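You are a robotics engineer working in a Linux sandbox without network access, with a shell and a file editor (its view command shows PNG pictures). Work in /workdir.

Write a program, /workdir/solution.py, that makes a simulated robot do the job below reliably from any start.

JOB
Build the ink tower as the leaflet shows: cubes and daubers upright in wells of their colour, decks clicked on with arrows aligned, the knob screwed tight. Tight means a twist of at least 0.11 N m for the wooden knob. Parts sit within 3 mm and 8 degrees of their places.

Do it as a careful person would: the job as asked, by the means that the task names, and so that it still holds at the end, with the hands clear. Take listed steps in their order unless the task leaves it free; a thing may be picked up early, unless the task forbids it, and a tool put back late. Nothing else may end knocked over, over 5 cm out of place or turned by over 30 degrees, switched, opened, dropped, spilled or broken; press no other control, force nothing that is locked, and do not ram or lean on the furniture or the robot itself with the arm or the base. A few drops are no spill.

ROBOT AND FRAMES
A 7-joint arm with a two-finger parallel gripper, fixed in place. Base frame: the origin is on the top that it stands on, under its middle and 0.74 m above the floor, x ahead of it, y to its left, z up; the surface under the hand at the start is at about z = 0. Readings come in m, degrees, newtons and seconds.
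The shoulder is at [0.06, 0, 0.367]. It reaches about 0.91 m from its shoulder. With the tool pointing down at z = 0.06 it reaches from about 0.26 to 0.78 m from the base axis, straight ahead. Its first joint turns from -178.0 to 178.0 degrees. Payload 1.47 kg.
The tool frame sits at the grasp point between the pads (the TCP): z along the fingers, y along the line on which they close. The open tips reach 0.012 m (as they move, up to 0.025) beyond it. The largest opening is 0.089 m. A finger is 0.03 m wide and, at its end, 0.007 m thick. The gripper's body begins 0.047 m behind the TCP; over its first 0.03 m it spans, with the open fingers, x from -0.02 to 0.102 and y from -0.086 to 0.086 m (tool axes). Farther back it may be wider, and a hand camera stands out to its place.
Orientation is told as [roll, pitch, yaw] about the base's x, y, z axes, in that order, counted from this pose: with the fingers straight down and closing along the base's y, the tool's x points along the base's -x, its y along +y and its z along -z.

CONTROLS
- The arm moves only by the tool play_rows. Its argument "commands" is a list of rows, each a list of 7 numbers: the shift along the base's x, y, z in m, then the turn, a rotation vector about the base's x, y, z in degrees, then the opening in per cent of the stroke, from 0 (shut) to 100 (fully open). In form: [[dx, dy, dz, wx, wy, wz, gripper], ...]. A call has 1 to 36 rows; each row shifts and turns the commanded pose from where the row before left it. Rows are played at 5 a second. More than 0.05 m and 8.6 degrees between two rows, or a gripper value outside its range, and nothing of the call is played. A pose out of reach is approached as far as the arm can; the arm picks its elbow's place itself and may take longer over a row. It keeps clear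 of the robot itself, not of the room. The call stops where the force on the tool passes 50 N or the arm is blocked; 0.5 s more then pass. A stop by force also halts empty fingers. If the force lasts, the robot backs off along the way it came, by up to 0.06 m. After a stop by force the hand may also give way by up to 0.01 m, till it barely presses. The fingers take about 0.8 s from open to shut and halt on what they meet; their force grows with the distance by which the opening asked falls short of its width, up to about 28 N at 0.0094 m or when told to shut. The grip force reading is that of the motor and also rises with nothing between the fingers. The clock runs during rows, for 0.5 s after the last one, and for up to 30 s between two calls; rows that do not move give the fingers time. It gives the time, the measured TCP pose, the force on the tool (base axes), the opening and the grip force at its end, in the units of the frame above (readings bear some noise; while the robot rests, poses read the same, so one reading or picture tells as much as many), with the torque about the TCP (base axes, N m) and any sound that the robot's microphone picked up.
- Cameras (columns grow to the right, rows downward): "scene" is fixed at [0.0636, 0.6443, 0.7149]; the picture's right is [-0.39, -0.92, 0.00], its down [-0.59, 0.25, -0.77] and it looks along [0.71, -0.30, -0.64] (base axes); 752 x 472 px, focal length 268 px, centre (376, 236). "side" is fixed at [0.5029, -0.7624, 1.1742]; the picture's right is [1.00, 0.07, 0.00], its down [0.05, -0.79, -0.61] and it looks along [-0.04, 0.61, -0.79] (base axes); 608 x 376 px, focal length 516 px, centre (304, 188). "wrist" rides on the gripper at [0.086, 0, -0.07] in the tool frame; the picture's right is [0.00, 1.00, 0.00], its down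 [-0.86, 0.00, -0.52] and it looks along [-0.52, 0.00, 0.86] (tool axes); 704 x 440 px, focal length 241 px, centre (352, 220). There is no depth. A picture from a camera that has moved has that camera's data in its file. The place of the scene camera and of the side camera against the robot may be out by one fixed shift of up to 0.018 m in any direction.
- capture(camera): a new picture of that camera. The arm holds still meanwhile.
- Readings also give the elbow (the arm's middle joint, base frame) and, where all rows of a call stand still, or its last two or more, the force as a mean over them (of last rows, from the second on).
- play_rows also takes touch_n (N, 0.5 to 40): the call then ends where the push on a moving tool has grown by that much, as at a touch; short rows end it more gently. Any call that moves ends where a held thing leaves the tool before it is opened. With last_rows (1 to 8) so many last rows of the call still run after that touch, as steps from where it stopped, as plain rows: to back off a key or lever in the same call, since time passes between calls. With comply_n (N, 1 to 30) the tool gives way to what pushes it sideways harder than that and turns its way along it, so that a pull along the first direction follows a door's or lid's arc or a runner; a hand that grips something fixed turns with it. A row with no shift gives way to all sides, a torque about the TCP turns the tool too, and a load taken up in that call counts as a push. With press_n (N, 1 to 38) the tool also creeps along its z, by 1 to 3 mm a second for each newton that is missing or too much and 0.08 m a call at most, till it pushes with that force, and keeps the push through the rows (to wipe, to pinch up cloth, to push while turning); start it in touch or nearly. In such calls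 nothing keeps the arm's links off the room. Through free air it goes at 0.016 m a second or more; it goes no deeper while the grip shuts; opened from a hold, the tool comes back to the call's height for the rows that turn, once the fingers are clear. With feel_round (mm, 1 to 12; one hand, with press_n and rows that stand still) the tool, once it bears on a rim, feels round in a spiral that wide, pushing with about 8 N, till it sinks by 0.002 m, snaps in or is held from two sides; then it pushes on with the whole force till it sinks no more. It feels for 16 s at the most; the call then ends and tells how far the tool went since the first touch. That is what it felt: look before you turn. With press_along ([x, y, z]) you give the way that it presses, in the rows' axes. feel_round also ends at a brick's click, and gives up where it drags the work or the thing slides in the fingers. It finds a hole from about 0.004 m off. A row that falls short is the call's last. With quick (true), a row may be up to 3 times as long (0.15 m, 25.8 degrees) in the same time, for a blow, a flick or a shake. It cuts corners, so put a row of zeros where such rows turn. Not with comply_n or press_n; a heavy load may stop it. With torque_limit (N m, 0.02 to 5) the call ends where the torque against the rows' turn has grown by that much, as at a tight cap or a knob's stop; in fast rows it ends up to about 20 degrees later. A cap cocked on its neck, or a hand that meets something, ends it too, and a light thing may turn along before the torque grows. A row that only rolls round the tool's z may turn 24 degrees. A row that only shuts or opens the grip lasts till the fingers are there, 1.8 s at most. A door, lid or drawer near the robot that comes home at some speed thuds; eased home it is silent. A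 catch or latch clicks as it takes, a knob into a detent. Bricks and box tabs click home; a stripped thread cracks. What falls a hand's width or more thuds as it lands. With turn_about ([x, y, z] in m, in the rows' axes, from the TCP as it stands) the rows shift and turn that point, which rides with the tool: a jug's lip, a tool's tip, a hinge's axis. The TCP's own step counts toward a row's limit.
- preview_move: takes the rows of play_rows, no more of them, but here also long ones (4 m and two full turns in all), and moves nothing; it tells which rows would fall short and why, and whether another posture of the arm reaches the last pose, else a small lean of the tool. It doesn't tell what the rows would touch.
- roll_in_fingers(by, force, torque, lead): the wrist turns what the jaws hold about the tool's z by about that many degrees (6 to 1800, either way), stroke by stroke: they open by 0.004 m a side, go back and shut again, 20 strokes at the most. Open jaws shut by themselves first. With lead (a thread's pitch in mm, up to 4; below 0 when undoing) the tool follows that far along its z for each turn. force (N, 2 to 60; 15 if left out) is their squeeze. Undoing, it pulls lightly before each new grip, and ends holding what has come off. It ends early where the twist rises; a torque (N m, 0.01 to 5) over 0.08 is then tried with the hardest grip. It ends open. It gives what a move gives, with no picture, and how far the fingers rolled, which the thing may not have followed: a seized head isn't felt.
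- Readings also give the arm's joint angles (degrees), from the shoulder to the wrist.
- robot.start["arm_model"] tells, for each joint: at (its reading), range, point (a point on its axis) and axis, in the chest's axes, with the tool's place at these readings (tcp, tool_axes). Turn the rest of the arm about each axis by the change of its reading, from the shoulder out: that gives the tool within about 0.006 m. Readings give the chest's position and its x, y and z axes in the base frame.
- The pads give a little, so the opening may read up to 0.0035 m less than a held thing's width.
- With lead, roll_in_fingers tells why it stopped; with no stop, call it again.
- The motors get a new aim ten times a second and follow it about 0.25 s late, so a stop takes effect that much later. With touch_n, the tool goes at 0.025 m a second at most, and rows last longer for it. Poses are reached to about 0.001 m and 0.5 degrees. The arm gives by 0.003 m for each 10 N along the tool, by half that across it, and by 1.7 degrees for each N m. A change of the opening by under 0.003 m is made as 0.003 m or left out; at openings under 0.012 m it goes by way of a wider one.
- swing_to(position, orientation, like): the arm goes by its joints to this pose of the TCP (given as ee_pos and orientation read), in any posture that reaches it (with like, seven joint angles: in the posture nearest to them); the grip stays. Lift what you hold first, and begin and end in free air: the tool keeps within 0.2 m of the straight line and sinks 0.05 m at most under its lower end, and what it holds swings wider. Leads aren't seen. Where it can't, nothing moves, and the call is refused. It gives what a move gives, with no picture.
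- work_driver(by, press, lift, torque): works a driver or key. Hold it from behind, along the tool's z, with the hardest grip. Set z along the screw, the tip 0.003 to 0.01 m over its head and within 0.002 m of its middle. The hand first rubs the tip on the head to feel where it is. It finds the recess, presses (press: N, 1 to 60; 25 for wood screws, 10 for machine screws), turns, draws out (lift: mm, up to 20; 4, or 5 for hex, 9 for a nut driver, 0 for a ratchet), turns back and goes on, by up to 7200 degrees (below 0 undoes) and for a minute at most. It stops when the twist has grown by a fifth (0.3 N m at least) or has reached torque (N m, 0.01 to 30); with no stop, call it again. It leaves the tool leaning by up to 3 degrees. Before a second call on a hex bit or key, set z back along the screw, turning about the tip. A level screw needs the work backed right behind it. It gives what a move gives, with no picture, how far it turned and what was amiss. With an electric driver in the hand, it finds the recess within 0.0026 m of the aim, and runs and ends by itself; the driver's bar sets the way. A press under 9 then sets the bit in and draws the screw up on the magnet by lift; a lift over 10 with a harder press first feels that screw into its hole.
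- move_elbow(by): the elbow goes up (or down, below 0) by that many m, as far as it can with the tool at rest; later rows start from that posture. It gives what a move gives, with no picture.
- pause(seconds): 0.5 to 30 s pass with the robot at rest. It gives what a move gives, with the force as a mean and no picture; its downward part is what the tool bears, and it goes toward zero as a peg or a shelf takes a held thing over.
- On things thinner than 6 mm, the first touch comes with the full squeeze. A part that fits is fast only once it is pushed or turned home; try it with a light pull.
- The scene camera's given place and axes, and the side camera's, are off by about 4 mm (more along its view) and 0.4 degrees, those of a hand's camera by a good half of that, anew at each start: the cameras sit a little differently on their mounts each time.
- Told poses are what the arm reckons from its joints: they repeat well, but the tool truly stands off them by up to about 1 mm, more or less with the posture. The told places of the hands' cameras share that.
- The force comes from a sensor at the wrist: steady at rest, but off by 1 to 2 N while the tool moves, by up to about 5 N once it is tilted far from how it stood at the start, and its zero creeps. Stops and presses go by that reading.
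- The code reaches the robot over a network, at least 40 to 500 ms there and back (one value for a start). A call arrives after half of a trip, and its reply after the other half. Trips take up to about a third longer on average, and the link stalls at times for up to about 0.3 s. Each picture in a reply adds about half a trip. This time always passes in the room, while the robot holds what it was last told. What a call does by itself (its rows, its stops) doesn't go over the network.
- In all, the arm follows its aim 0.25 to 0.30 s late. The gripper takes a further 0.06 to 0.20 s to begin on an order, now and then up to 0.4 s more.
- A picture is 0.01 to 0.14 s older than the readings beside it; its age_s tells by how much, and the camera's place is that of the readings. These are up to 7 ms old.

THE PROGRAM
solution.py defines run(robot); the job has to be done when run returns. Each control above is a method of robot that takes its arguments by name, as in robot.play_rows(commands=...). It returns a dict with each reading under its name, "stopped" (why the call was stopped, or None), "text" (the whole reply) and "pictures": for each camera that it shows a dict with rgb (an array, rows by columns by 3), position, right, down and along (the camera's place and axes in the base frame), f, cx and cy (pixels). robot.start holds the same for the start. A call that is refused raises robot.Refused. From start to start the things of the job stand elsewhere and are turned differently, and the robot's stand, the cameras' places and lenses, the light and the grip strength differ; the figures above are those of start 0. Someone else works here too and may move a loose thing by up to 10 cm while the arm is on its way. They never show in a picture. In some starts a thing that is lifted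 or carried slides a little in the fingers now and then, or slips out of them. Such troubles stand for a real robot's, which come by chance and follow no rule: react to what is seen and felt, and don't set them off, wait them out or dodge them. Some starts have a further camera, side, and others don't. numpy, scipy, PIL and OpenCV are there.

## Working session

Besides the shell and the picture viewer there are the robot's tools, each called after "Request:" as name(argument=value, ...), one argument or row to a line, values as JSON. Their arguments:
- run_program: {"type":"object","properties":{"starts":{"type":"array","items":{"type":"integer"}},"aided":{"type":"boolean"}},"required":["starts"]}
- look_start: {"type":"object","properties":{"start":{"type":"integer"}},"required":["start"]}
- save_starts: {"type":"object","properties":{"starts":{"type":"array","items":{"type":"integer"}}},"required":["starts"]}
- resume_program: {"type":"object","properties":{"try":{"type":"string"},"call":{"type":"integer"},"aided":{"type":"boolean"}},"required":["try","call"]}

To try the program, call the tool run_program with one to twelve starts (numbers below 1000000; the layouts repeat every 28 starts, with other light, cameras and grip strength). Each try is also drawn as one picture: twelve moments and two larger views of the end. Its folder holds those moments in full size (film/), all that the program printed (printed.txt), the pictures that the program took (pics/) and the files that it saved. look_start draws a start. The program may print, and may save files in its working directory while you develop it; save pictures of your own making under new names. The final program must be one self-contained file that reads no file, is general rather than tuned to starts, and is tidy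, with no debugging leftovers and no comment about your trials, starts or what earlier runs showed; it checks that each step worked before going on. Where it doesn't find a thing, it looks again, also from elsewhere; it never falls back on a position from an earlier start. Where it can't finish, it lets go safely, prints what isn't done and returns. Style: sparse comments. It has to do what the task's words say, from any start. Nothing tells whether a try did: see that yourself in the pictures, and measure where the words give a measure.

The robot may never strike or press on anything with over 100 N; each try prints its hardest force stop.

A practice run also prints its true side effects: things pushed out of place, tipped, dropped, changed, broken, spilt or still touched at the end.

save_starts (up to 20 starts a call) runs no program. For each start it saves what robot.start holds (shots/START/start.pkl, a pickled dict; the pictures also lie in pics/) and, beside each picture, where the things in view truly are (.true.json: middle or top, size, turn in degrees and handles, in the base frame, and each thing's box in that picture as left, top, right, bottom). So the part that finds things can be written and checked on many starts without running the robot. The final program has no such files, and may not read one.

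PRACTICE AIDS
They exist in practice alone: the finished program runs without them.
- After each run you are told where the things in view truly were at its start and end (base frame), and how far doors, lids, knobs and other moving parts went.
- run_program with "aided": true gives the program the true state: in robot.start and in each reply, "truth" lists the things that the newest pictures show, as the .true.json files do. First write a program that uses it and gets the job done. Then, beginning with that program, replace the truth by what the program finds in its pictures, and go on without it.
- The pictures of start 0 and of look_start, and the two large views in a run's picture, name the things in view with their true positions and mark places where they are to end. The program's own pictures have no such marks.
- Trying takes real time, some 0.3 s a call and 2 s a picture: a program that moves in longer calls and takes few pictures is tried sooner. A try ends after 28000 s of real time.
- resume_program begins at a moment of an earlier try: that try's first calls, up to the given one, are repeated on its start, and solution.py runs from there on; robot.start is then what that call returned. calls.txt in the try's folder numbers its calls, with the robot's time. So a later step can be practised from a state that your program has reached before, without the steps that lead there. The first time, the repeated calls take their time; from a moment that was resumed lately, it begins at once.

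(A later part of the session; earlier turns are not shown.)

```bash
cd /workdir; cat src/a_head.py src/b_arm.py src/c_models.py
```

```text
"""Builds the ink tower: cubes, decks, daubers and knob, in the leaflet's order.

Parts are found by matching solid models to the pictures, the hand camera is calibrated
on the tower base, and each step is checked by touch and by sight. Lengths are in metres.
"""
import cv2
import numpy as np
from scipy.spatial.transform import Rotation

MM = 0.001
UP = np.array([0.0, 0.0, 1.0])


class Trouble(Exception):
    """A step did not work out."""


# ---------------------------------------------------------------- poses

def turn(axis, degrees):
    """Rotation matrices about x (0), y (1) or z (2)."""
    a = np.radians(degrees)
    i, j = (axis + 1) % 3, (axis + 2) % 3
    rot = np.zeros(np.shape(a) + (3, 3))
    rot[..., axis, axis] = 1
    rot[..., i, i] = rot[..., j, j] = np.cos(a)
    rot[..., j, i] = np.sin(a)
    rot[..., i, j] = -np.sin(a)
    return rot


def pose(position=(0, 0, 0), rot=np.eye(3)):
    t = np.eye(4)
    t[:3, :3], t[:3, 3] = rot, position
    return t


def inverse(t):
    return pose(-t[:3, :3].T @ t[:3, 3], t[:3, :3].T)


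def apply(t, points):
    return np.asarray(points) @ t[:3, :3].T + t[:3, 3]


def shifted(t, shift):
    return pose(t[:3, 3] + shift, t[:3, :3])


def twist(v):
    """The pose of a shift and a rotation vector."""
    return pose(v[:3], Rotation.from_rotvec(v[3:]).as_matrix())


def heading(v):
    return np.degrees(np.arctan2(v[1], v[0]))


def wrap(degrees, period=360):
    return (degrees + period / 2) % period - period / 2


def norm(v):
    return np.linalg.norm(v, axis=-1)


# ---------------------------------------------------------------- arm and hand

DOWN = np.diag([-1.0, 1.0, -1.0])
SHOULDER = np.array([0.06, 0.0, 0.367])
UPPER_ARM = np.array([0.0525, 0.0, 0.293])
FOREARM = np.array([-0.0775, 0.0, 0.3425])
WRIST = np.array([-0.076, 0.0, 0.2468])
FLANGE = np.diag([-1.0, -1.0, 1.0])
JOINT_MIN = np.array([-175, -116, -175, -3, -175, -95, -175])
JOINT_MAX = np.array([175, 118, 175, 181, 175, 178, 175])
STROKE = 0.0889


def tool_pose(position, yaw, tilt=0.0):
    """Fingers down, leaning by tilt about the line on which they close."""
    return pose(position, turn(2, yaw) @ turn(1, tilt) @ DOWN)


def tip_reach(opening):
    return np.sqrt(0.055 ** 2 - (opening / 2 - 0.009) ** 2) - 0.030


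def hand_spheres(opening):
    """Rows of x, y, z, radius in the tool frame."""
    tip, half = tip_reach(opening), opening / 2
    balls = [(0, 0, -0.06, 0.02), (0, 0, -0.085, 0.028), (0, 0, -0.145, 0.04),
             (0.07, 0, -0.11, 0.013), (0.05, 0, -0.135, 0.013)]
    for s in (-1, 1):
        balls += [(0, s * 0.035, -0.062, 0.02), (0, s * 0.027, -0.088, 0.028),
                  (0, s * 0.01, -0.115, 0.038), (-0.035, s * 0.015, -0.1, 0.02),
                  (-0.035, s * 0.015, -0.125, 0.02), (0.09, s * 0.008, -0.08, 0.022),
                  (0, s * (half + 0.026), tip - 0.068, 0.016)]
        for x in (-0.008, 0.008):
            balls += [(x, s * (half + 0.011), tip - 0.046, 0.01)]
        for x in (-0.012, -0.004, 0.004, 0.012):
            balls += [(x, s * (half + r), tip - z, r) for z, r in
                      ((0.0035, 0.0035), (0.01, 0.0035), (0.019, 0.005), (0.028, 0.005))]
    return np.array(balls)


def arm_frames(q):
    """For postures in rows: the links' spheres, and the tool's rotations and places."""
    r3 = turn(2, q[:, 0]) @ turn(1, q[:, 1]) @ turn(2, q[:, 2])
    r4 = r3 @ turn(1, q[:, 3])
    r6 = r4 @ turn(2, q[:, 4]) @ turn(1, q[:, 5])
    elbow = SHOULDER + r3 @ UPPER_ARM
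    wrist = elbow + r4 @ FOREARM
    links = [SHOULDER + r3 @ (0, 0, z) for z in (0.08, 0.16, 0.24)] + [elbow]
    links += [elbow + r4 @ (-0.0775, 0, z) for z in (0.06, 0.13, 0.2, 0.27)] + [wrist]
    links += [wrist + r6 @ (-0.076, 0, z) for z in (-0.01, 0.055)]
    return np.stack(links, 1), r6 @ turn(2, q[:, 6]) @ FLANGE, wrist + r6 @ WRIST


LINK_RADII = np.array([0.06, 0.055, 0.055, 0.07, 0.05, 0.045, 0.045, 0.045, 0.055, 0.05, 0.045])


def postures(tool, last_joint=np.arange(-174.0, 175.0, 1.5)):
    """All joint angles that reach a tool pose, for these values of the last joint."""
    q7 = np.tile(last_joint, 2)
    side = np.repeat([1, -1], len(last_joint))
    r6 = tool[:3, :3] @ FLANGE @ turn(2, -q7)
    back = SHOULDER - tool[:3, 3] + r6 @ WRIST
    upper, fore = norm(UPPER_ARM), norm(FOREARM)
    bend = (norm(back) ** 2 - upper ** 2 - fore ** 2) / (2 * upper * fore)
    straight = heading(UPPER_ARM[[2, 0]]) - heading(FOREARM[[2, 0]])
    q4 = straight + np.degrees(np.arccos(np.clip(bend, -1, 1)))
    v4 = -(turn(1, -q4) @ UPPER_ARM + FOREARM)
    v6 = np.einsum('nji,nj->ni', r6, back)
    sine = -v6[:, 1] / v4[:, 0]
    cosine = side * np.sqrt(np.clip(1 - sine ** 2, 0, 1))
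    q5 = np.degrees(np.arctan2(sine, cosine))
    q6 = wrap(np.degrees(np.arctan2(v4[:, 0] * cosine, v4[:, 2]) - np.arctan2(v6[:, 0], v6[:, 2])))
    r3 = r6 @ turn(1, -q6) @ turn(2, -q5) @ turn(1, -q4)
    found = []
    for s in (1, -1):
        q1 = np.degrees(np.arctan2(s * r3[:, 1, 2], s * r3[:, 0, 2]))
        q2 = s * np.degrees(np.arccos(np.clip(r3[:, 2, 2], -1, 1)))
        q3 = np.degrees(np.arctan2(s * r3[:, 2, 1], -s * r3[:, 2, 0]))
        found.append(np.c_[q1, q2, q3, q4, q5, q6, q7][(abs(bend) < 1) & (abs(sine) < 1)])
    q = np.vstack(found)
    return q[((q > JOINT_MIN + 2) & (q < JOINT_MAX - 2)).all(1)]


def box_distance(points, low, high):
    d = np.maximum(np.subtract(low, points), np.subtract(points, high))
    return norm(np.maximum(d, 0)) + np.minimum(d.max(-1), 0)


def stand_distance(points):
    """Distance from the robot's own plate, foot and column."""
    plate = box_distance(points, (-0.22, -0.128, 0.066), (0.136, 0.222, 0.1))
    foot = np.hypot(np.maximum(norm(points[..., :2]) - 0.115, 0), np.maximum(points[..., 2] - 0.07, 0))
    column = box_distance(points, (0.06, 0, 0.1), SHOULDER) - 0.06
    return np.minimum(np.minimum(plate, foot), column)


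def self_clearance(links, rot, tcp):
    """Clearance of postures from the robot itself."""
    head = np.array([(0, 0, -0.13), (0.09, 0, -0.08), (0, 0, -0.06)])
    hand = tcp[:, None] + np.einsum('nij,kj->nki', rot, head)
    outer = np.concatenate([links[:, 6:], hand], 1)
    radii = np.r_[LINK_RADII[6:], 0.045, 0.025, 0.03]
    stand = (stand_distance(outer) - radii).min(1)
    upper = norm(outer[:, 1:, None] - links[:, None, :3]) - radii[1:, None] - LINK_RADII[:3]
    fore = norm(hand[:, :, None] - links[:, None, 5:8]) - radii[-3:, None] - LINK_RADII[5:8]
    behind = (links[..., 0] - LINK_RADII + 0.12).min(1)
    return np.min([stand, upper.min((1, 2)), fore.min((1, 2)), behind], 0)


# ---------------------------------------------------------------- models of the parts

COLOURS = {
    'pink': (222, 130, 170), 'orange': (232, 148, 72), 'red': (208, 52, 48),
    'purple': (116, 50, 142), 'yellow': (222, 204, 58), 'green': (88, 165, 62),
    'teal': (36, 150, 148), 'blue': (52, 96, 190), 'wood': (220, 170, 108),
    'white': (216, 215, 212), 'grey': (150, 150, 150), 'black': (44, 42, 40),
    'table': (215, 195, 145)}
INKS = list(COLOURS)[:8]
CORNERS = np.array([(-1, -1), (1, -1), (1, 1), (-1, 1)])
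WELL_PITCH = 0.0286


def rectangle(half_x, half_y=None, centre=(0, 0)):
    return CORNERS * (half_x, half_y or half_x) + np.array(centre)


def rounded(half, radius):
    a = np.radians(np.arange(4)[:, None] * 90 + (180, 225, 270))
    return (CORNERS[:, None] * (half - radius) + radius * np.stack([np.cos(a), np.sin(a)], -1)).reshape(-1, 2)


def circle(radius, centre=(0, 0), sides=20):
    a = np.arange(sides) * 2 * np.pi / sides
    return radius * (1 + 3.3 / sides ** 2) * np.c_[np.cos(a), np.sin(a)] + centre


class Solid:
    """A convex slab between two heights, perhaps tapered or with a hole; given in mm."""

    def __init__(self, outline, z0, z1, colour, hole=None, taper=1.0, pale=0.0, sharp=True):
        self.name = colour
        self.colour = np.multiply(COLOURS[colour], 1 - pale) + 255 * pale
        self.walls, points, tangents = [], [], []
        for ring in [outline] + ([] if hole is None else [hole]):
            low = np.c_[ring, np.full(len(ring), z0)] * MM
            high = np.c_[ring * taper, np.full(len(ring), z1)] * MM
            normals = np.cross(np.roll(low, -1, 0) - low, high - low)
            normals /= norm(normals)[:, None]
            self.walls.append(np.c_[normals, (normals * low).sum(1)])
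            lines = [(high, np.roll(high, -1, 0))]
            if z1 - z0 > 0.5:
                lines += [(low, np.roll(low, -1, 0)), (low, high)]
            for a, b in (pair for starts, ends in lines for pair in zip(starts, ends)):
                count = max(1, int(norm(b - a) / 0.002))
                points.append(a + (b - a) * ((np.arange(count) + 0.5) / count)[:, None])
                tangents.append(np.tile((b - a) / norm(b - a), (count, 1)))
        self.walls[0] = np.vstack([self.walls[0], (0, 0, 1, z1 * MM), (0, 0, -1, -z0 * MM)])
        points, tangents = np.vstack(points), np.vstack(tangents)
        self.low, self.high = points.min(0), points.max(0)
        self.edges = np.c_[points, tangents][:len(points) if sharp else 0]

    def cast(self, origin, rays):
        """Where rays enter (inf if they miss), and the normals there."""
        spans = []
        for planes in self.walls:
            slope = rays @ planes[:, :3].T
            t = (planes[:, 3] - planes[:, :3] @ origin) / np.where(slope == 0, 1e-12, slope)
            spans.append((np.where(slope < 0, t, -np.inf), np.where(slope < 0, np.inf, t)))
        enter, leave = spans[0][0].max(1), spans[0][1].min(1)
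        normal = self.walls[0][spans[0][0].argmax(1), :3]
        if len(spans) > 1:
            wall = spans[1][1].min(1)
            hollow = (spans[1][0].max(1) < enter) & (enter < wall)
            enter = np.where(hollow, wall, enter)
            normal[hollow] = -self.walls[1][spans[1][1].argmin(1)[hollow], :3]
        return np.where((enter < leave) & (enter > 0), enter, np.inf), normal


class Model:
    def __init__(self, solids, inks=()):
        self.solids, self.inks = solids, inks
        self.edges = np.vstack([s.edges for s in solids])
        self.low = np.min([s.low for s in solids], 0)
        self.high = np.max([s.high for s in solids], 0)
        self.centre, self.radius = (self.low + self.high) / 2, norm(self.high - self.low) / 2


def cube_model(ink):
    return Model([Solid(rounded(16, 3), 0, 11, 'black'), Solid(rounded(16, 3), 11, 18.5, ink),
                  Solid(rounded(16, 3), 18.5, 20.8, 'black'),
                  Solid(rectangle(14.8), 20.8, 20.9, ink, sharp=False),
                  Solid(rectangle(13.7), 20.9, 20.95, 'white', sharp=False),
                  Solid(circle(13), 20.95, 21, ink, pale=0.1)], [ink])


def dauber_model(ink):
    return Model([Solid(circle(9), 0, 30.5, ink), Solid(circle(7.8), 30.5, 36, ink, pale=0.2),
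                  Solid(circle(7.8), 36, 40, ink, taper=0.6, pale=0.2)], [ink])


def knob_model():
    return Model([Solid(circle(8.7), 0, 11, 'wood'), Solid(circle(9.5), 11, 14, 'wood', taper=15 / 9.5),
                  Solid(circle(15), 14, 25, 'wood'), Solid(circle(15), 25, 29, 'wood', taper=0.67)], ['wood'])


def deck_model(inks, floor, post, top, round_wells=False):
    solids = [Solid(rounded(50, 4), floor - 4, floor, 'white'),
              Solid(np.array([(0, -49.3), (7.4, -33.5), (-7.4, -33.5)]), floor, floor + 0.2, 'black'),
              Solid(rectangle(8.7), floor, post, 'white')]
    if floor > 4:
        solids.append(Solid(rounded(60, 8), 0, floor - 4, 'grey', sharp=False))
    solids.append(Solid(circle(4), post, top, 'grey') if round_wells else Solid(rectangle(5, 3.5), post, top, 'white'))
    for ink, at in zip(inks, CORNERS * WELL_PITCH / MM):
        if round_wells:
            solids.append(Solid(circle(13, at), floor, floor + 9, ink, hole=circle(9.5, at)))
        else:
            solids.append(Solid(rectangle(19.3, None, at), floor, floor + 6, ink, hole=rectangle(16.6, None, at)))
    return Model(solids, inks)


def hand_model(opening):
    """What the gripper hides from its camera, in the tool frame."""
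    tip, half = tip_reach(opening) / MM, opening / MM / 2
    solids = [Solid(rectangle(26, 70), -120, -41, 'black')]
    for s in (-1, 1):
        solids += [Solid(rectangle(17.5, 6.5, (0, s * (half + 6.5))), tip - 45, tip + 2, 'black'),
                   Solid(rectangle(20, 24, (0, s * (half + 25))), tip - 80, tip - 33, 'black')]
    return Model(solids)
```

```bash
cd /workdir; cat src/d_vision.py; cat dev/rec.py dev/t1.py dev/dl.py dev/v1.py dev/v2.py
```

```text
# ---------------------------------------------------------------- pictures

def features(rgb):
    """Two colour contrasts and a little of the brightness."""
    r, g, b = np.moveaxis(np.asarray(rgb, np.float32), -1, 0)
    total = r + g + b + 90
    return np.stack([1.6 * (r - g) / total, (r + g - 2 * b) / (2 * total), 0.14 * np.log(total)], -1)


def hue_of(rgb):
    r, g, b = np.moveaxis(np.asarray(rgb, float), -1, 0)
    return np.degrees(np.arctan2(3 ** 0.5 * (g - b), 2 * r - g - b))


def blur(image, sigma):
    return cv2.GaussianBlur(image, (0, 0), sigma)


def sample(image, pixels):
    at = (pixels - 0.5).astype(np.float32)
    return cv2.remap(image, at[..., 0], at[..., 1], cv2.INTER_LINEAR, borderMode=cv2.BORDER_REPLICATE)


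class View:
    """A picture with its camera's pose, its lighting, and what the robot hides in it."""

    def __init__(self, picture, correction=np.eye(4), tool=None, opening=STROKE):
        axes = np.c_[picture['right'], picture['down'], picture['along']]
        self.told = pose(picture['position'], Rotation.from_matrix(axes).as_matrix())
        self.camera = self.told @ correction
        self.f, self.centre = picture['f'], np.array([picture['cx'], picture['cy']])
        self.rgb = picture['rgb'].astype(np.float32)
        self.size = np.array(self.rgb.shape[1::-1])
        self.tool = tool
        self.hand = [] if tool is None else [(hand_model(opening), tool)]
        self.measure_light()

    def measure_light(self):
        """The table top is the reference for colour and brightness."""
        small = cv2.resize(self.rgb, tuple(self.size // 4), interpolation=cv2.INTER_AREA)
        pixels = np.stack(np.meshgrid(*(np.arange(n) * 4 + 2.0 for n in self.size // 4)), -1)
        near = norm(self.ground(pixels)[..., :2] - (0.2, 0)) < 0.8
        value, hue = small.max(-1), hue_of(small)
        vivid = 1 - small.min(-1) / (value + 1)
        tan = near & (hue > 22) & (hue < 68) & (vivid > 0.13) & (vivid < 0.52) & (value > 80)
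        if tan.sum() < 100:
            tan = value >= np.median(value)
        unclipped = tan & (value < 250)
        typical = np.median(small[unclipped if unclipped.sum() > 200 else tan], 0)
        balance = typical / COLOURS['table']
        self.balance = balance / balance.mean()
        off = norm((features(small) - features(typical))[..., :2])
        self.bare = tan & (off < np.where(value < 250, 0.035, 0.07))
        weight = self.bare.astype(np.float32)[..., None] + 1e-9
        local = blur(small * weight, 5) + 0.02 * blur(small * weight, 20) + 1e-4 * typical
        local /= (blur(weight, 5) + 0.02 * blur(weight, 20) + 1e-4)[..., None]
        self.table = cv2.resize(local.astype(np.float32), tuple(self.size))
        self.contrast = features(self.rgb) - features(self.table)
        hidden = self.cast([], pixels.reshape(-1, 2))[2].reshape(value.shape) == 'hand'
        self.free = cv2.resize((~hidden).astype(np.float32), tuple(self.size))

    def lit(self, colours, pixel):
        """How model colours should look near a pixel."""
        table = sample(self.table, np.reshape(pixel, (1, 1, 2)))[0, 0]
        gain = self.balance * table[2] / self.balance[2] / COLOURS['table'][2]
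        return np.minimum(np.asarray(colours) * gain, 255), table

    def project(self, points):
        c = apply(inverse(self.camera), points)
        return c[..., :2] / np.maximum(c[..., 2:], 1e-3) * self.f + self.centre, c[..., 2]

    def rays(self, pixels):
        flat = (pixels - self.centre) / self.f
        return flat @ self.camera[:3, :2].T + self.camera[:3, 2]

    def ground(self, pixels, height=0.0):
        rays = self.rays(pixels)
        return self.camera[:3, 3] + rays * (height - self.camera[2, 3]) / np.minimum(rays[..., 2:], -1e-3)

    def inside(self, pixels, margin=0):
        return ((pixels > margin) & (pixels < self.size - margin)).all(-1)

    def cast(self, bodies, pixels):
        """Depth, colour, colour name and body number of what lies at these pixels."""
        rays = self.rays(pixels)
        unit = rays / norm(rays)[:, None]
        depth, colour = np.full(len(rays), np.inf), np.tile(np.float32(COLOURS['table']), (len(rays), 1))
        name, owner = np.full(len(rays), 'table', 'U6'), np.full(len(rays), -1)
        for k, (model, t) in enumerate(bodies + self.hand):
            towards = apply(t, model.centre) - self.camera[:3, 3]
            near = np.flatnonzero(towards @ towards - (unit @ towards) ** 2 < model.radius ** 2)
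            if not len(near):
                continue
            origin, local = apply(inverse(t), self.camera[:3, 3]), rays[near] @ t[:3, :3]
            for solid in model.solids:
                enter, normal = solid.cast(origin, local)
                first = enter < depth[near]
                i = near[first]
                depth[i], owner[i], name[i] = enter[first], k, solid.name if k < len(bodies) else 'hand'
                colour[i] = solid.colour * (0.7 + 0.3 * normal[first] @ t[2, :3])[:, None]
        return depth, colour, name, owner

    def sees(self, model, t):
        """The share of a body's corners that lie in the open part of the picture."""
        box = np.where(np.indices((2, 2, 2)).reshape(3, -1).T, model.high, model.low)
        pixels, depth = self.project(apply(t, box))
        return np.mean((depth > 0.03) * self.inside(pixels) * sample(self.free, pixels[None])[0])

    def seeds(self, model, allowed, count):
        """Places where the picture shows the model's colours."""
        grid = np.stack(np.meshgrid(*(np.arange(n) * 2 + 1.0 for n in self.size // 2)), -1)
        points = self.ground(grid, min(model.centre[2], 0.015) + 0.003)
        rgb = cv2.resize(self.rgb, tuple(self.size // 2), interpolation=cv2.INTER_AREA) / self.balance
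        hue, vivid = hue_of(rgb), (rgb.max(-1) - rgb.min(-1)) / (rgb.max(-1) + 30)
        differs = np.minimum(norm(sample(self.contrast, grid)[..., :2]) / 0.08, 1) ** 2
        scale = model.radius * self.f / max(self.camera[2, 3], 0.1) / 2
        level = sample(self.free, grid) * allowed(points)
        for ink in model.inks:
            width = 9 if ink in ('wood', 'orange', 'yellow') else 20
            like = np.exp(-(wrap(hue - hue_of(COLOURS[ink])) / width) ** 2) * np.minimum(vivid / 0.3, 1) * differs
            level *= blur(like.astype(np.float32), max(0.8, scale * (0.4 if len(model.inks) > 1 else 0.2))) ** (1 / len(model.inks))
        span = 2 * int(max(2, scale * 0.4)) + 1
        peaks = (level >= cv2.dilate(level, np.ones((span, span)))) & (level > (0.003 if len(model.inks) > 1 else 0.08))
        return points[peaks][np.argsort(-level[peaks])[:count]]

    def match(self, model, poses, reach=0.0, others=()):
        """The best of these poses, each slid over the picture by up to reach, with its score."""
        middle, depth = self.project(apply(poses[0], model.centre))
        if depth < 0.03 or not self.inside(middle, -20):
            return None, poses[0]
        size = model.radius * self.f / depth * norm(self.rays(middle)) ** 0.7
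        step = max(1.0, size / (26 if len(model.inks) > 1 else 14))
        half, slide = int(size / step * 1.1) + 2, int(np.ceil(reach * self.f / depth / step))
        offsets = np.arange(-half - slide, half + slide + 1) * step
        grid = middle + np.stack(np.meshgrid(offsets, offsets), -1)
        inner = grid[slide:slide + 2 * half + 1, slide:slide + 2 * half + 1]
        valid = self.inside(grid) * np.float32(self.cast(list(others), grid.reshape(-1, 2))[0] > depth - model.radius * 0.5).reshape(grid.shape[:2])
        soft = 1.3 if len(poses) > 1 and len(model.inks) > 1 else 0.8
        seen = blur(sample(blur(self.contrast, 0.4 * step), grid) * valid[..., None], soft * 0.8)
        best = None, poses[0]
        for t in poses:
            _, colour, _, owner = self.cast([(model, t)] + list(others), inner.reshape(-1, 2))
            mine = (owner == 0).reshape(inner.shape[:2])
            colour, table = self.lit(colour, middle)
            drawn = blur(np.float32((features(colour) - features(table)).reshape(*mine.shape, 3) * mine[..., None]), soft)
            area = cv2.dilate(np.float32(mine), np.ones((5, 5))) * np.float32(owner <= 0).reshape(mine.shape)
            energy = (drawn ** 2).sum(-1) * area
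            shown = cv2.matchTemplate(valid, energy, cv2.TM_CCORR)
            both = cv2.matchTemplate(seen, drawn * area[..., None], cv2.TM_CCORR)
            score = 2 * both / (shown + cv2.matchTemplate((seen ** 2).sum(-1), area, cv2.TM_CCORR) + 1e-6)
            score[shown <= 0.4 * energy.sum()] = -1
            row, col = np.unravel_index(score.argmax(), score.shape)
            if score[row, col] > (-1 if best[0] is None else best[0]):
                centre = apply(t, model.centre)
                moved = self.ground(middle + step * np.array([col - slide, row - slide]), centre[2])
                best = float(score[row, col]), shifted(t, moved - centre if slide else 0)
        return best

    def ink_at(self, model, t, others=()):
        """Which of the inks a one-coloured part shows."""
        middle, depth = self.project(apply(t, model.centre))
        offsets = np.linspace(-1, 1, 31) * model.radius * self.f / depth
        grid = (middle + np.stack(np.meshgrid(offsets, offsets), -1)).reshape(-1, 2)
        _, _, name, owner = self.cast([(model, t)] + list(others), grid)
        grid = grid[(owner == 0) & (name == model.inks[0]) & self.inside(grid)]
        if len(grid) < 5:
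            return None
        hue = hue_of(sample(self.rgb, grid[None])[0].mean(0) / self.balance)
        return min(INKS, key=lambda ink: abs(wrap(hue - hue_of(COLOURS[ink]))))

    def outline(self, model, t, others):
        """Edge points of a model that should show, their normals and colour steps."""
        points = apply(t, model.edges[:, :3])
        pixels, depth = self.project(points)
        along = self.project(points + 1e-4 * model.edges[:, 3:] @ t[:3, :3].T)[0] - pixels
        normal = along[:, ::-1] * (-1, 1) / (norm(along)[:, None] + 1e-9)
        bodies = [(model, t)] + list(others)
        i = np.flatnonzero(self.inside(pixels, 5) & (depth > 0.02))
        i = i[self.cast(bodies, pixels[i])[0] > depth[i] - 0.0007]
        sides = [self.cast(bodies, pixels[i] + s * normal[i]) for s in (-1.2, -0.15, 0.15, 1.2)]
        step = sides[3][1] - sides[0][1]
        keep = (sides[1][2] != sides[2][2]) & (sides[0][2] == sides[1][2]) & (sides[2][2] == sides[3][2])
        keep &= (sides[0][2] != 'hand') & (sides[3][2] != 'hand') & (norm(step) > 25)
        return model.edges[i[keep], :3], normal[i[keep]], step[keep]

    def find_edges(self, points, normal, step, reach):
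        """The pixels near these points where the picture makes such a step, and which were found."""
        pixels = self.project(points)[0]
        offsets = np.arange(-reach - 1, reach + 1.01, 0.25)
        profile = sample(self.rgb, pixels[:, None] + normal[:, None] * offsets[:, None]) / self.balance
        wanted = step - 0.7 * step.mean(1, keepdims=True)
        level = np.einsum('nsc,nc->ns', profile, wanted) / (step * wanted).sum(1, keepdims=True)
        rise = level[:, 6:] - level[:, :-6]
        k = rise[:, 1:-1].argmax(1) + 1
        before, peak, after = (rise[np.arange(len(k)), k + d] for d in (-1, 0, 1))
        found = (peak >= before) & (peak >= after) & (peak > 0.2)
        shift = offsets[3:-3][k] + 0.125 * (before - after) / np.minimum(before - 2 * peak + after, -1e-6)
        return pixels + normal * (shift * found)[:, None], found

    def residuals(self, points, normal, target):
        """Pixel errors across the edges, and their gradients with the points."""
        pixels, depth = self.project(points)
        slope = np.c_[normal * self.f, -(normal * (pixels - self.centre)).sum(1)] / depth[:, None]
        return ((target - pixels) * normal).sum(1), slope @ self.camera[:3, :3].T

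    def fit(self, model, guess, spread, others=(), axes=np.eye(3), reaches=(4, 3, 2, 1.5)):
        """Refine a pose; spread is its freedom in mm and degrees along and about the axes."""
        spread = np.maximum(np.r_[np.multiply(spread[:3], MM), np.radians(spread[3:])], 1e-7)
        pivot = pose(apply(guess, model.centre), axes)
        t, v, share = guess, np.zeros(6), 0.0
        for reach in reaches:
            local, normal, step = self.outline(model, t, others)
            if len(local) < 10:
                return t, 0.0
            target, found = self.find_edges(apply(t, local), normal, step, reach)
            for _ in range(4):
                points = apply(t, local)
                error, slope = self.residuals(points, normal, target)
                jac = np.c_[slope @ axes, np.cross(points - apply(t, model.centre), slope) @ axes]
                weight = found / (1 + (error / (0.3 * reach)) ** 2)
                v += np.linalg.solve(jac.T * weight @ jac + np.diag(spread ** -2.0),
                                     jac.T @ (weight * error) - v / spread ** 2)
                t = pivot @ twist(v) @ inverse(pivot) @ guess
            share = np.mean(found & (abs(error) < 0.9))
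        return t, share


def calibrate(views, model, t):
    """The hand camera's offset from its told pose, from several views of the tower base."""
    offset, drift = np.zeros(6), np.zeros((len(views), 3))
    spread = np.r_[[0.003] * 3, np.radians([0.4] * 3), 1, 1, 1, [0.0002] * drift.size]
    for reach in (5, 4, 3, 2, 1.5, 1.5):
        rows, errors = [], []
        for k, view in enumerate(views):
            view.camera = shifted(view.told @ twist(offset), drift[k])
            local, normal, step = view.outline(model, t, [])
            if len(local) < 10:
                continue
            points = apply(t, local)
            target, found = view.find_edges(points, normal, step, reach)
            error, slope = view.residuals(points, normal, target)
            axes, eye = view.camera[:3, :3], view.camera[:3, 3]
            jac = np.zeros((len(points), len(spread)))
            jac[:, :9] = np.c_[-slope @ axes, -np.cross(points - eye, slope) @ axes,
                               slope[:, :2], np.cross(points - t[:3, 3], slope)[:, 2]]
            jac[:, 9 + 3 * k:12 + 3 * k] = -slope
            weight = found / np.sqrt(1 + (error / (0.4 * reach)) ** 2)
            rows.append(jac * weight[:, None])
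            errors.append(error * weight)
        rows.append(np.diag(1 / spread))
        errors.append(-np.r_[offset, 0, 0, 0, drift.ravel()] / spread)
        v = np.linalg.lstsq(np.vstack(rows), np.concatenate(errors), rcond=None)[0]
        offset, drift = offset + v[:6], drift + v[9:].reshape(-1, 3)
        t = pose(t[:3, 3] + (v[6], v[7], 0), turn(2, np.degrees(v[8])) @ t[:3, :3])
    return twist(offset), t




class Recorder:
    def __init__(self, robot):
        self._r, self.Refused, self.start, self.log = robot, robot.Refused, robot.start, []
        self._keep('start', {}, robot.start)

    def _keep(self, name, kw, out):
        import pickle
        o = out
        if isinstance(out, dict):
            o = dict(out)
            o['pictures'] = {k: {a: (b if a != 'rgb' else None) for a, b in p.items()} for k, p in out.get('pictures', {}).items()}
        self.log.append((name, kw, o))
        with open('log.pkl', 'ab') as f:
            pickle.dump((name, kw, o), f)

    def __getattr__(self, name):
        def call(**kw):
            try:
                out = getattr(self._r, name)(**kw)
            except self.Refused as e:
                self._keep(name, kw, 'REFUSED ' + str(e))
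                raise
            self._keep(name, kw, out)
            return out
        return call


import time
def run(robot):
    robot = Recorder(robot); t0 = time.time()
    T = {t['name']: t for t in robot.start['truth']}
    state = dict(q=np.array(robot.start['joint angles']), t=0)
    def swing(tool):
        q = postures(tool); links, rot, tcp = arm_frames(q)
        c = abs(q[:, 2]) + .3 * abs(q[:, 4]) + 3000 * np.maximum(.03 - self_clearance(links, rot, tcp), 0) + .2 * abs(q - state['q']).sum(1)
        q = q[c.argmin()]
        o = Rotation.from_matrix(tool[:3, :3] @ DOWN).as_euler('xyz', degrees=True)
        try:
            r = robot.swing_to(position=tool[:3, 3].tolist(), orientation=o.tolist(), like=q.tolist())
        except robot.Refused as e:
            print('refused', q.round(), e); return
        state['q'] = np.array(r['joint angles'])
        print('want', q.round(), 'dq', (state['q'] - q).round(1), 'err', ((r['ee_pos'] - tool[:3, 3]) * 1000).round(1), wrap(r['orientation'] - o).round(1), 'dt %.1f' % (r['time'] - state['t']), r['stopped'])
        robot.capture(camera='wrist')
        r2 = robot.pause(seconds=.5); state['t'] = r2['time']
        print('   drift', (np.subtract(r2['ee_pos'], r['ee_pos']) * 1000).round(1))
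    p = np.array(robot.start['ee_pos']); az = heading(p - SHOULDER)
    robot.play_rows(commands=[[0, 0, float(.36 - p[2]) / 3, 0, 0, 0, 100]] * 3)
    c = SHOULDER * (1, 1, 0) + turn(2, az) @ (.36, 0, .36)
    for d in ((45, 135, 225, 315) if state['q'][6] > 0 else (315, 225, 135, 45)):
        swing(tool_pose(c, az + d))
    b = np.array(T['tower base']['centre']); az = heading(b - SHOULDER)
    ds = (50, 137, 223, 310) if state['q'][6] > 0 else (310, 223, 137, 50)
    swing(tool_pose((b[0], b[1], .3), az + ds[0]))
    for d, z in zip(ds, (.2, .1, .17, .1)):
        swing(tool_pose((b[0], b[1], z), az + d))
    print('real', time.time() - t0)
import sys,pickle,glob,json,time,os,re
sys.path.insert(0,'/workdir')
import numpy as np,cv2
np.set_printoptions(precision=2,suppress=True,linewidth=170)
def core(g):
    src=''.join(open(f).read() for f in sorted(glob.glob('/workdir/src/*.py')))
    open('/tmp/core_%d.py'%os.getpid(),'w').write(src); exec(compile(src,'/tmp/core_%d.py'%os.getpid(),'exec'),g)
def readlog(d):
    out=[]
    with open(d+'/log.pkl','rb') as f:
        while True:
            try: out.append(pickle.load(f))
            except EOFError: break
    files={}
    for f in sorted(glob.glob(d+'/pics/*.png')): files.setdefault(f[:-4].split('_')[-1],[]).append(f)
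    for n,kw,o in out:
        if isinstance(o,dict):
            for k,p in o['pictures'].items():
                p['file']=files[k].pop(0) if files.get(k) else None
    return out
def pic(p):
    return p if p['rgb'] is not None else dict(p,rgb=cv2.imread(p['file'])[...,::-1])
def truth(s):
    th={}
    for f in glob.glob(f'/workdir/shots/{s%28}/pics/*.true.json')+glob.glob(f'/workdir/shots/{s%28+28}/pics/*.true.json'):
        for t in json.load(open(f))['things']: th[t['name'].replace('sealed ','')]=t
    return th
def draw(view,model,t,others=(),half=80,S=480,col=(255,0,255)):
    c=view.project(t[:3,:3]@model.centre+t[:3,3])[0]; k=S/(2*half)
    im=cv2.warpAffine(view.rgb[...,::-1].astype('u1'),np.array([[k,0,(half-c[0]+.5)*k-.5],[0,k,(half-c[1]+.5)*k-.5]]),(S,S),flags=cv2.INTER_CUBIC)
    l,n,s=view.outline(model,t,others); u=(view.project(l@t[:3,:3].T+t[:3,3])[0]-c+half)*k
    for a in u.astype(int): cv2.circle(im,(int(a[0]),int(a[1])),1,col,-1)
    return im
def sheet(t,nc,out='/workdir/m.png'):
    t=list(t)
    while len(t)%nc: t.append(t[0]*0)
    cv2.imwrite(out,np.vstack([np.hstack(t[i:i+nc]) for i in range(0,len(t),nc)]))
from dl import *; core(globals())
base=deck_model(['pink','orange','red','purple'],14,50,59)
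def toolof(o): return pose(o['ee_pos'],Rotation.from_euler('xyz',o['orientation'],degrees=True).as_matrix()@DOWN)
M={'tower base':base,'cube deck':deck_model(['yellow','green','teal','blue'],4,40,49),'dauber deck':deck_model(['pink','red','green','blue'],4,56,66,True),'wooden knob':knob_model()}
for i in INKS: M[i+' cube']=cube_model(i)
for i in ('pink','red','green','blue'): M[i+' dauber']=dauber_model(i)
def tp(t): return pose((*t['centre'][:2],0),turn(2,t['yaw']))
if __name__=='__main__':
  ims=[]
  for s in (0,10):
    L=readlog(f'../runs/005_start{s}'); T=truth(s); V=[]; t0=time.time()
    for n,kw,o in L:
        if 'ee_pos' in o: last=o
        if n=='capture': V.append(View(pic(o['pictures']['wrist']),tool=toolof(last)))
    print(time.time()-t0); t0=time.time()
    for sub in (V[5:],V[6:],V[4:],V[5:8]):
        C,t=calibrate(sub,base,tp(T['tower base']))
        print(s,C[:3,3]*1000,Rotation.from_matrix(C[:3,:3]).as_rotvec(degrees=True),t[:3,3]*1000,heading(t[:3,0]),T['tower base']['centre'],time.time()-t0)
    C,t=calibrate(V[5:],base,tp(T['tower base']))
    for v in V: v.camera=v.told@C
    for n,m in M.items():
        out=[]
        for v in V[4:]:
            g=tp(T[n])
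            if v.sees(m,g)<.9 or norm(v.camera[:3,3]-g[:3,3])>.3: continue
            t,sh=v.fit(m,g,(9,9,9,0,0,20)); out.append('%s %.1f (%.2f)'%((t[:3,3]-g[:3,3])*1000,wrap(heading(t[:3,0])-T[n]['yaw']),sh))
            if len(out)==1 and s==10 or n=='tower base' and len(out)==2: ims.append(draw(v,m,t,half=m.radius*1500,S=400))
        if out: print(n,' | '.join(out))
  sheet(ims,4)
from v1 import *
def yaws(n): return np.arange(0,360,15) if len(M[n].inks)>1 else np.arange(0,90,15) if 'cube' in n else [0]
allowed=lambda p:(norm(p[...,:2]-SHOULDER[:2])<1.0)
def cands(v,n):
    m=M[n]; out=[]; deck=len(m.inks)>1
    for p in v.seeds(m,allowed,3 if deck else 6):
        s,t=v.match(m,[pose((p[0],p[1],0),turn(2,y)) for y in yaws(n)],.03 if deck else .015)
        if s is None or s<.2: continue
        if deck: s,t=v.match(m,[t@pose(rot=turn(2,y)) for y in (-5,0,5)],.005); 
        t,sh=v.fit(m,t,(5,5,0,0,0,8 if len(yaws(n))>1 else 0),reaches=(2,1.5))
        s,t=v.match(m,[t])
        if s is None: continue
        if not deck and 'knob' not in n and v.ink_at(m,t)!=m.inks[0]: continue
        out.append((s,sh,t))
    return sorted(out,key=lambda a:-a[0])
if __name__=='__main__':
  res=[]
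  for s in map(int,sys.argv[2:]):
    d=pickle.load(open(f'../shots/{s}/start.pkl','rb')); T=truth(s); t0=time.time()
    for cam in sys.argv[1].split(','):
        v=View(d['pictures'][cam],tool=toolof(d) if cam=='wrist' else None); line=[]
        for n in M:
            c=cands(v,n); g=tp(T[n]) if n in T else pose(); tol=.012 if cam=='wrist' else .035
            good=[a for a in c if norm(a[2][:3,3]-g[:3,3])<tol]; bad=[a for a in c if norm(a[2][:3,3]-g[:3,3])>=tol]
            vis=v.sees(M[n],g)>.9
            res.append((s,cam,n,vis,good[0][0] if good else -1,good[0][1] if good else -1,bad[0][0] if bad else -1,bad[0][1] if bad else -1,bad[0][2][:2,3] if bad else None))
    print(s,round(time.time()-t0),end='; ',flush=True)
  print()
  for cam in sys.argv[1].split(','):
   for n in M:
    R=[r for r in res if r[1]==cam and r[2]==n]; g=np.array([r[4] for r in R if r[3]]); b=np.array([r[6] for r in R])
    print(cam,n.ljust(13),'n',len(g),'miss',[r[0] for r in R if r[3] and r[4]<0],'good',np.percentile(g[g>0],[0,20,50]) if (g>0).any() else '','share',np.percentile([r[5] for r in R if r[3] and r[4]>0] or [0],[0,50]),'bad',np.sort(b)[-3:],'wins',[r[0] for r in R if r[3] and r[6]>r[4]>0])
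```

View /workdir/start0/pics/000_scene.png

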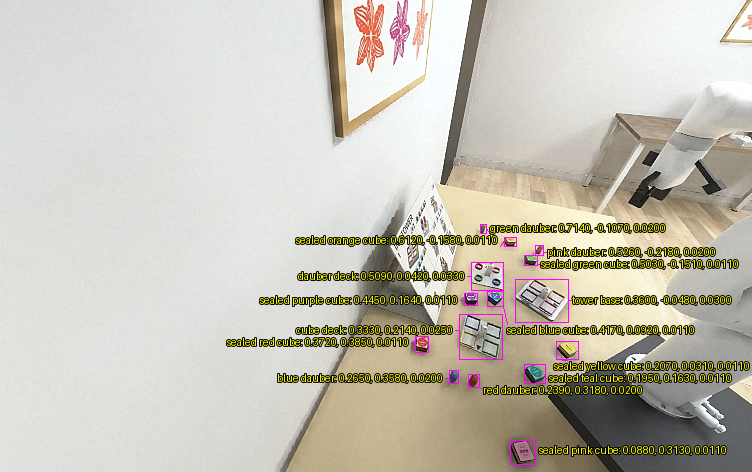

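View /workdir/start0/pics/000_wrist.png

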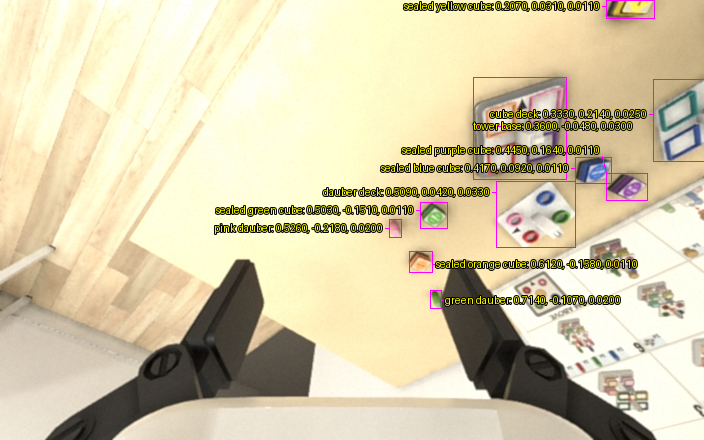

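```bash
cd /workdir; cat mp.py crop.py mont.py dump.py exlib.py; ls runs/005_start0/pics runs/003_start2 runs/004_start2; python dump.py 0
```

```text
import pickle,sys,numpy as np,cv2,os
out=sys.argv[1]; nc=int(sys.argv[2]); rot=sys.argv[3]=='r'
t=[]
for f in sys.argv[4:]:
    if f.endswith('.pkl'): im=list(pickle.load(open(f,'rb'))['pictures'].values())[0]['rgb'][...,::-1].copy()
    else: im=cv2.imread(f)
    if rot: im=im[::-1,::-1].copy()
    cv2.putText(im,os.path.basename(f)[:-4],(5,20),0,.6,(0,0,255),1); t.append(im)
while len(t)%nc: t.append(t[0]*0)
cv2.imwrite(out,np.vstack([np.hstack(t[i:i+nc]) for i in range(0,len(t),nc)]))
import pickle,sys,numpy as np,cv2,os
def load(f):
    if f.endswith('.pkl'): return list(pickle.load(open(f,'rb'))['pictures'].values())[0]['rgb'][...,::-1].copy()
    return cv2.imread(f)
if __name__=='__main__':
    out=sys.argv[1]; nc=int(sys.argv[2]); S=int(sys.argv[3]); t=[]
    for a in sys.argv[4:]:
        f,x,y,h=a.split(':'); x,y,h=int(x),int(y),int(h)
        im=cv2.copyMakeBorder(load(f),h,h,h,h,0)[y:y+2*h,x:x+2*h]
        t.append(cv2.resize(im,(S,S),interpolation=cv2.INTER_CUBIC))
    while len(t)%nc: t.append(t[0]*0)
    cv2.imwrite(out,np.vstack([np.hstack(t[i:i+nc]) for i in range(0,len(t),nc)]))
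import pickle,sys,numpy as np,cv2
cam=sys.argv[1]; ss=list(map(int,sys.argv[2:]))
t=[]
for s in ss:
    d=pickle.load(open(f'shots/{s}/start.pkl','rb'))
    im=d['pictures'][cam]['rgb'][...,::-1].copy()
    cv2.putText(im,str(s),(5,25),0,.9,(0,0,255),2); t.append(im)
while len(t)%3: t.append(t[0]*0)
cv2.imwrite('m.png',np.vstack([np.hstack(t[i:i+3]) for i in range(0,len(t),3)]))
import pickle,json,glob,sys
import numpy as np
for s in map(int,sys.argv[1:]):
    d=pickle.load(open(f'shots/{s}/start.pkl','rb'))
    th={}
    for f in glob.glob(f'shots/{s}/pics/*.true.json'):
        for t in json.load(open(f))['things']: th[t['name']]=t
    print('== start',s,d['ee_pos'],d['orientation'],d['joint angles'],{k:(np.round(v['position'],2).tolist(),v['f'],v['rgb'].shape[:2]) for k,v in d['pictures'].items()})
    for n,t in th.items(): print('   ',n,t['centre'],t['size'],t['yaw'],t['tilt'], 'r=%.2f'%np.hypot(t['centre'][0]-0.06,t['centre'][1]))
import numpy as np, pickle, os, json
from scipy.spatial.transform import Rotation as Rot
R0=np.diag([-1.,1,-1])
def Rof(o): return Rot.from_euler('xyz',o,degrees=True).as_matrix()@R0
def Rz(a): return Rot.from_euler('z',a,degrees=True).as_matrix()
def Ry(a): return Rot.from_euler('y',a,degrees=True).as_matrix()
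class X:
    def __init__(s,robot):
        s.r=robot; s.last=robot.start; s.p=np.array(robot.start['ee_pos']); s.R=Rof(robot.start['orientation']); s.g=100; s.n=0
    def rows(s,p,R,g=None,step=.04,ang=8):
        g=s.g if g is None else g
        d=np.array(p)-s.p; w=Rot.from_matrix(R@s.R.T).as_rotvec(degrees=True)
        n=int(max(1,np.ceil(np.linalg.norm(d)/step),np.ceil(np.linalg.norm(w)/ang)))
        return [[*(d/n),*(w/n),g]]*n
    def go(s,p,R=None,g=None,step=.04,show=True,**kw):
        R=s.R if R is None else R
        rows=s.rows(p,R,g,step)
        rows=[[float(v) for v in r] for r in rows]
        for i in range(0,len(rows),36):
            s.last=s.r.play_rows(commands=rows[i:i+36],**kw)
        if g is not None: s.g=g
        if show: print('go',np.round(p,4),'->',s.last['text'].replace('\n',' | '), list(s.last.get('pictures',{})))
        s.p=np.array(s.last['ee_pos']); s.R=Rof(s.last['orientation'])
        return s.last
    def snap(s,name,cam='wrist'):
        o=s.r.capture(camera=cam)
        pickle.dump(o,open(f'{s.n:02d}_{name}.pkl','wb')); s.n+=1
        return o
runs/003_start2:
00_a.pkl
01_leaf.pkl
02_leaf.pkl
03_leaf.pkl
04_leaf.pkl
05_leaf.pkl
06_leaf.pkl
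07_tower_base.pkl
08_tower_base2.pkl
09_cube_deck.pkl
10_cube_deck2.pkl
11_dauber_deck.pkl
12_dauber_deck2.pkl
13_wooden_knob.pkl
14_wooden_knob2.pkl
15_blue_dauber.pkl
16_blue_dauber2.pkl
17_sealed_orange_cube.pkl
18_sealed_orange_cube2.pkl
19_g80.pkl
20_g60.pkl
21_g40.pkl
22_g30.pkl
23_g20.pkl
24_g10.pkl
25_g0.pkl
calls.txt
film
film.png
pics
printed.txt
solution.py

runs/004_start2:
00_tower_base.pkl
01_tower_base.pkl
02_tower_base.pkl
03_tower_base.pkl
04_cube_deck.pkl
05_cube_deck.pkl
06_cube_deck.pkl
07_cube_deck.pkl
08_dauber_deck.pkl
09_dauber_deck.pkl
10_dauber_deck.pkl
11_dauber_deck.pkl
12_knob.pkl
13_knob.pkl
14_knob_side.pkl
15_knob_side.pkl
16_low_side.pkl
17_plate.pkl
18_plate.pkl
19_sc.pkl
20_side.pkl
21_plate.pkl
calls.txt
film
film.png
pics
printed.txt
solution.py

runs/005_start0/pics:
000_scene.json
000_scene.png
000_side.json
000_side.png
000_wrist.json
000_wrist.png
003_wrist.json
003_wrist.png
007_wrist.json
007_wrist.png
010_wrist.json
010_wrist.png
014_wrist.json
014_wrist.png
018_wrist.json
018_wrist.png
021_wrist.json
021_wrist.png
025_wrist.json
025_wrist.png
028_wrist.json
028_wrist.png
032_wrist.json
032_wrist.png
== start 0 [0.3717, -0.2974, 0.3155] [0.0, -0.1, 0.0] [-48.4, -6.6, 4.5, 126.2, 0.7, 60.3, 135.8] {'scene': ([0.06, 0.64, 0.71], 267.7, (472, 752)), 'wrist': ([0.29, -0.3, 0.39], 241.1, (440, 704)), 'side': ([0.5, -0.76, 1.17], 516.5, (376, 608))}
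    tower base [0.36, -0.048, 0.03] [0.12, 0.12, 0.059] -72.0 0 r=0.30
    sealed pink cube [0.088, 0.313, 0.011] [0.032, 0.032, 0.021] 74.0 0 r=0.31
    sealed orange cube [0.612, -0.158, 0.011] [0.032, 0.032, 0.021] -114.0 0 r=0.57
    sealed red cube [0.372, 0.385, 0.011] [0.032, 0.032, 0.021] 56.0 0 r=0.50
    sealed purple cube [0.445, 0.164, 0.011] [0.032, 0.032, 0.021] 68.0 0 r=0.42
    sealed yellow cube [0.207, 0.031, 0.011] [0.032, 0.032, 0.021] -1.0 0 r=0.15
    sealed green cube [0.503, -0.151, 0.011] [0.032, 0.032, 0.021] 56.0 0 r=0.47
    sealed teal cube [0.195, 0.163, 0.011] [0.032, 0.032, 0.021] -96.0 0 r=0.21
    sealed blue cube [0.417, 0.092, 0.011] [0.032, 0.032, 0.021] 105.0 0 r=0.37
    pink dauber [0.526, -0.218, 0.02] [0.018, 0.018, 0.04] -71.0 0 r=0.51
    red dauber [0.239, 0.318, 0.02] [0.018, 0.018, 0.04] 12.0 0 r=0.36
    green dauber [0.714, -0.107, 0.02] [0.018, 0.018, 0.04] -36.0 0 r=0.66
    blue dauber [0.265, 0.358, 0.02] [0.018, 0.018, 0.04] -9.0 0 r=0.41
    cube deck [0.333, 0.214, 0.025] [0.1, 0.1, 0.049] -139.0 0 r=0.35
    dauber deck [0.509, 0.042, 0.033] [0.1, 0.1, 0.066] 50.0 0 r=0.45
    wooden knob [0.794, 0.005, 0.015] [0.03, 0.03, 0.029] 100.0 0 r=0.73
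```

```bash
cd /workdir; python mp.py m.png 2 r runs/003_start2/02_leaf.pkl runs/003_start2/04_leaf.pkl runs/003_start2/08_tower_base2.pkl runs/003_start2/12_dauber_deck2.pkl runs/003_start2/16_blue_dauber2.pkl runs/003_start2/18_sealed_orange_cube2.pkl
```

```text
(no output)
```

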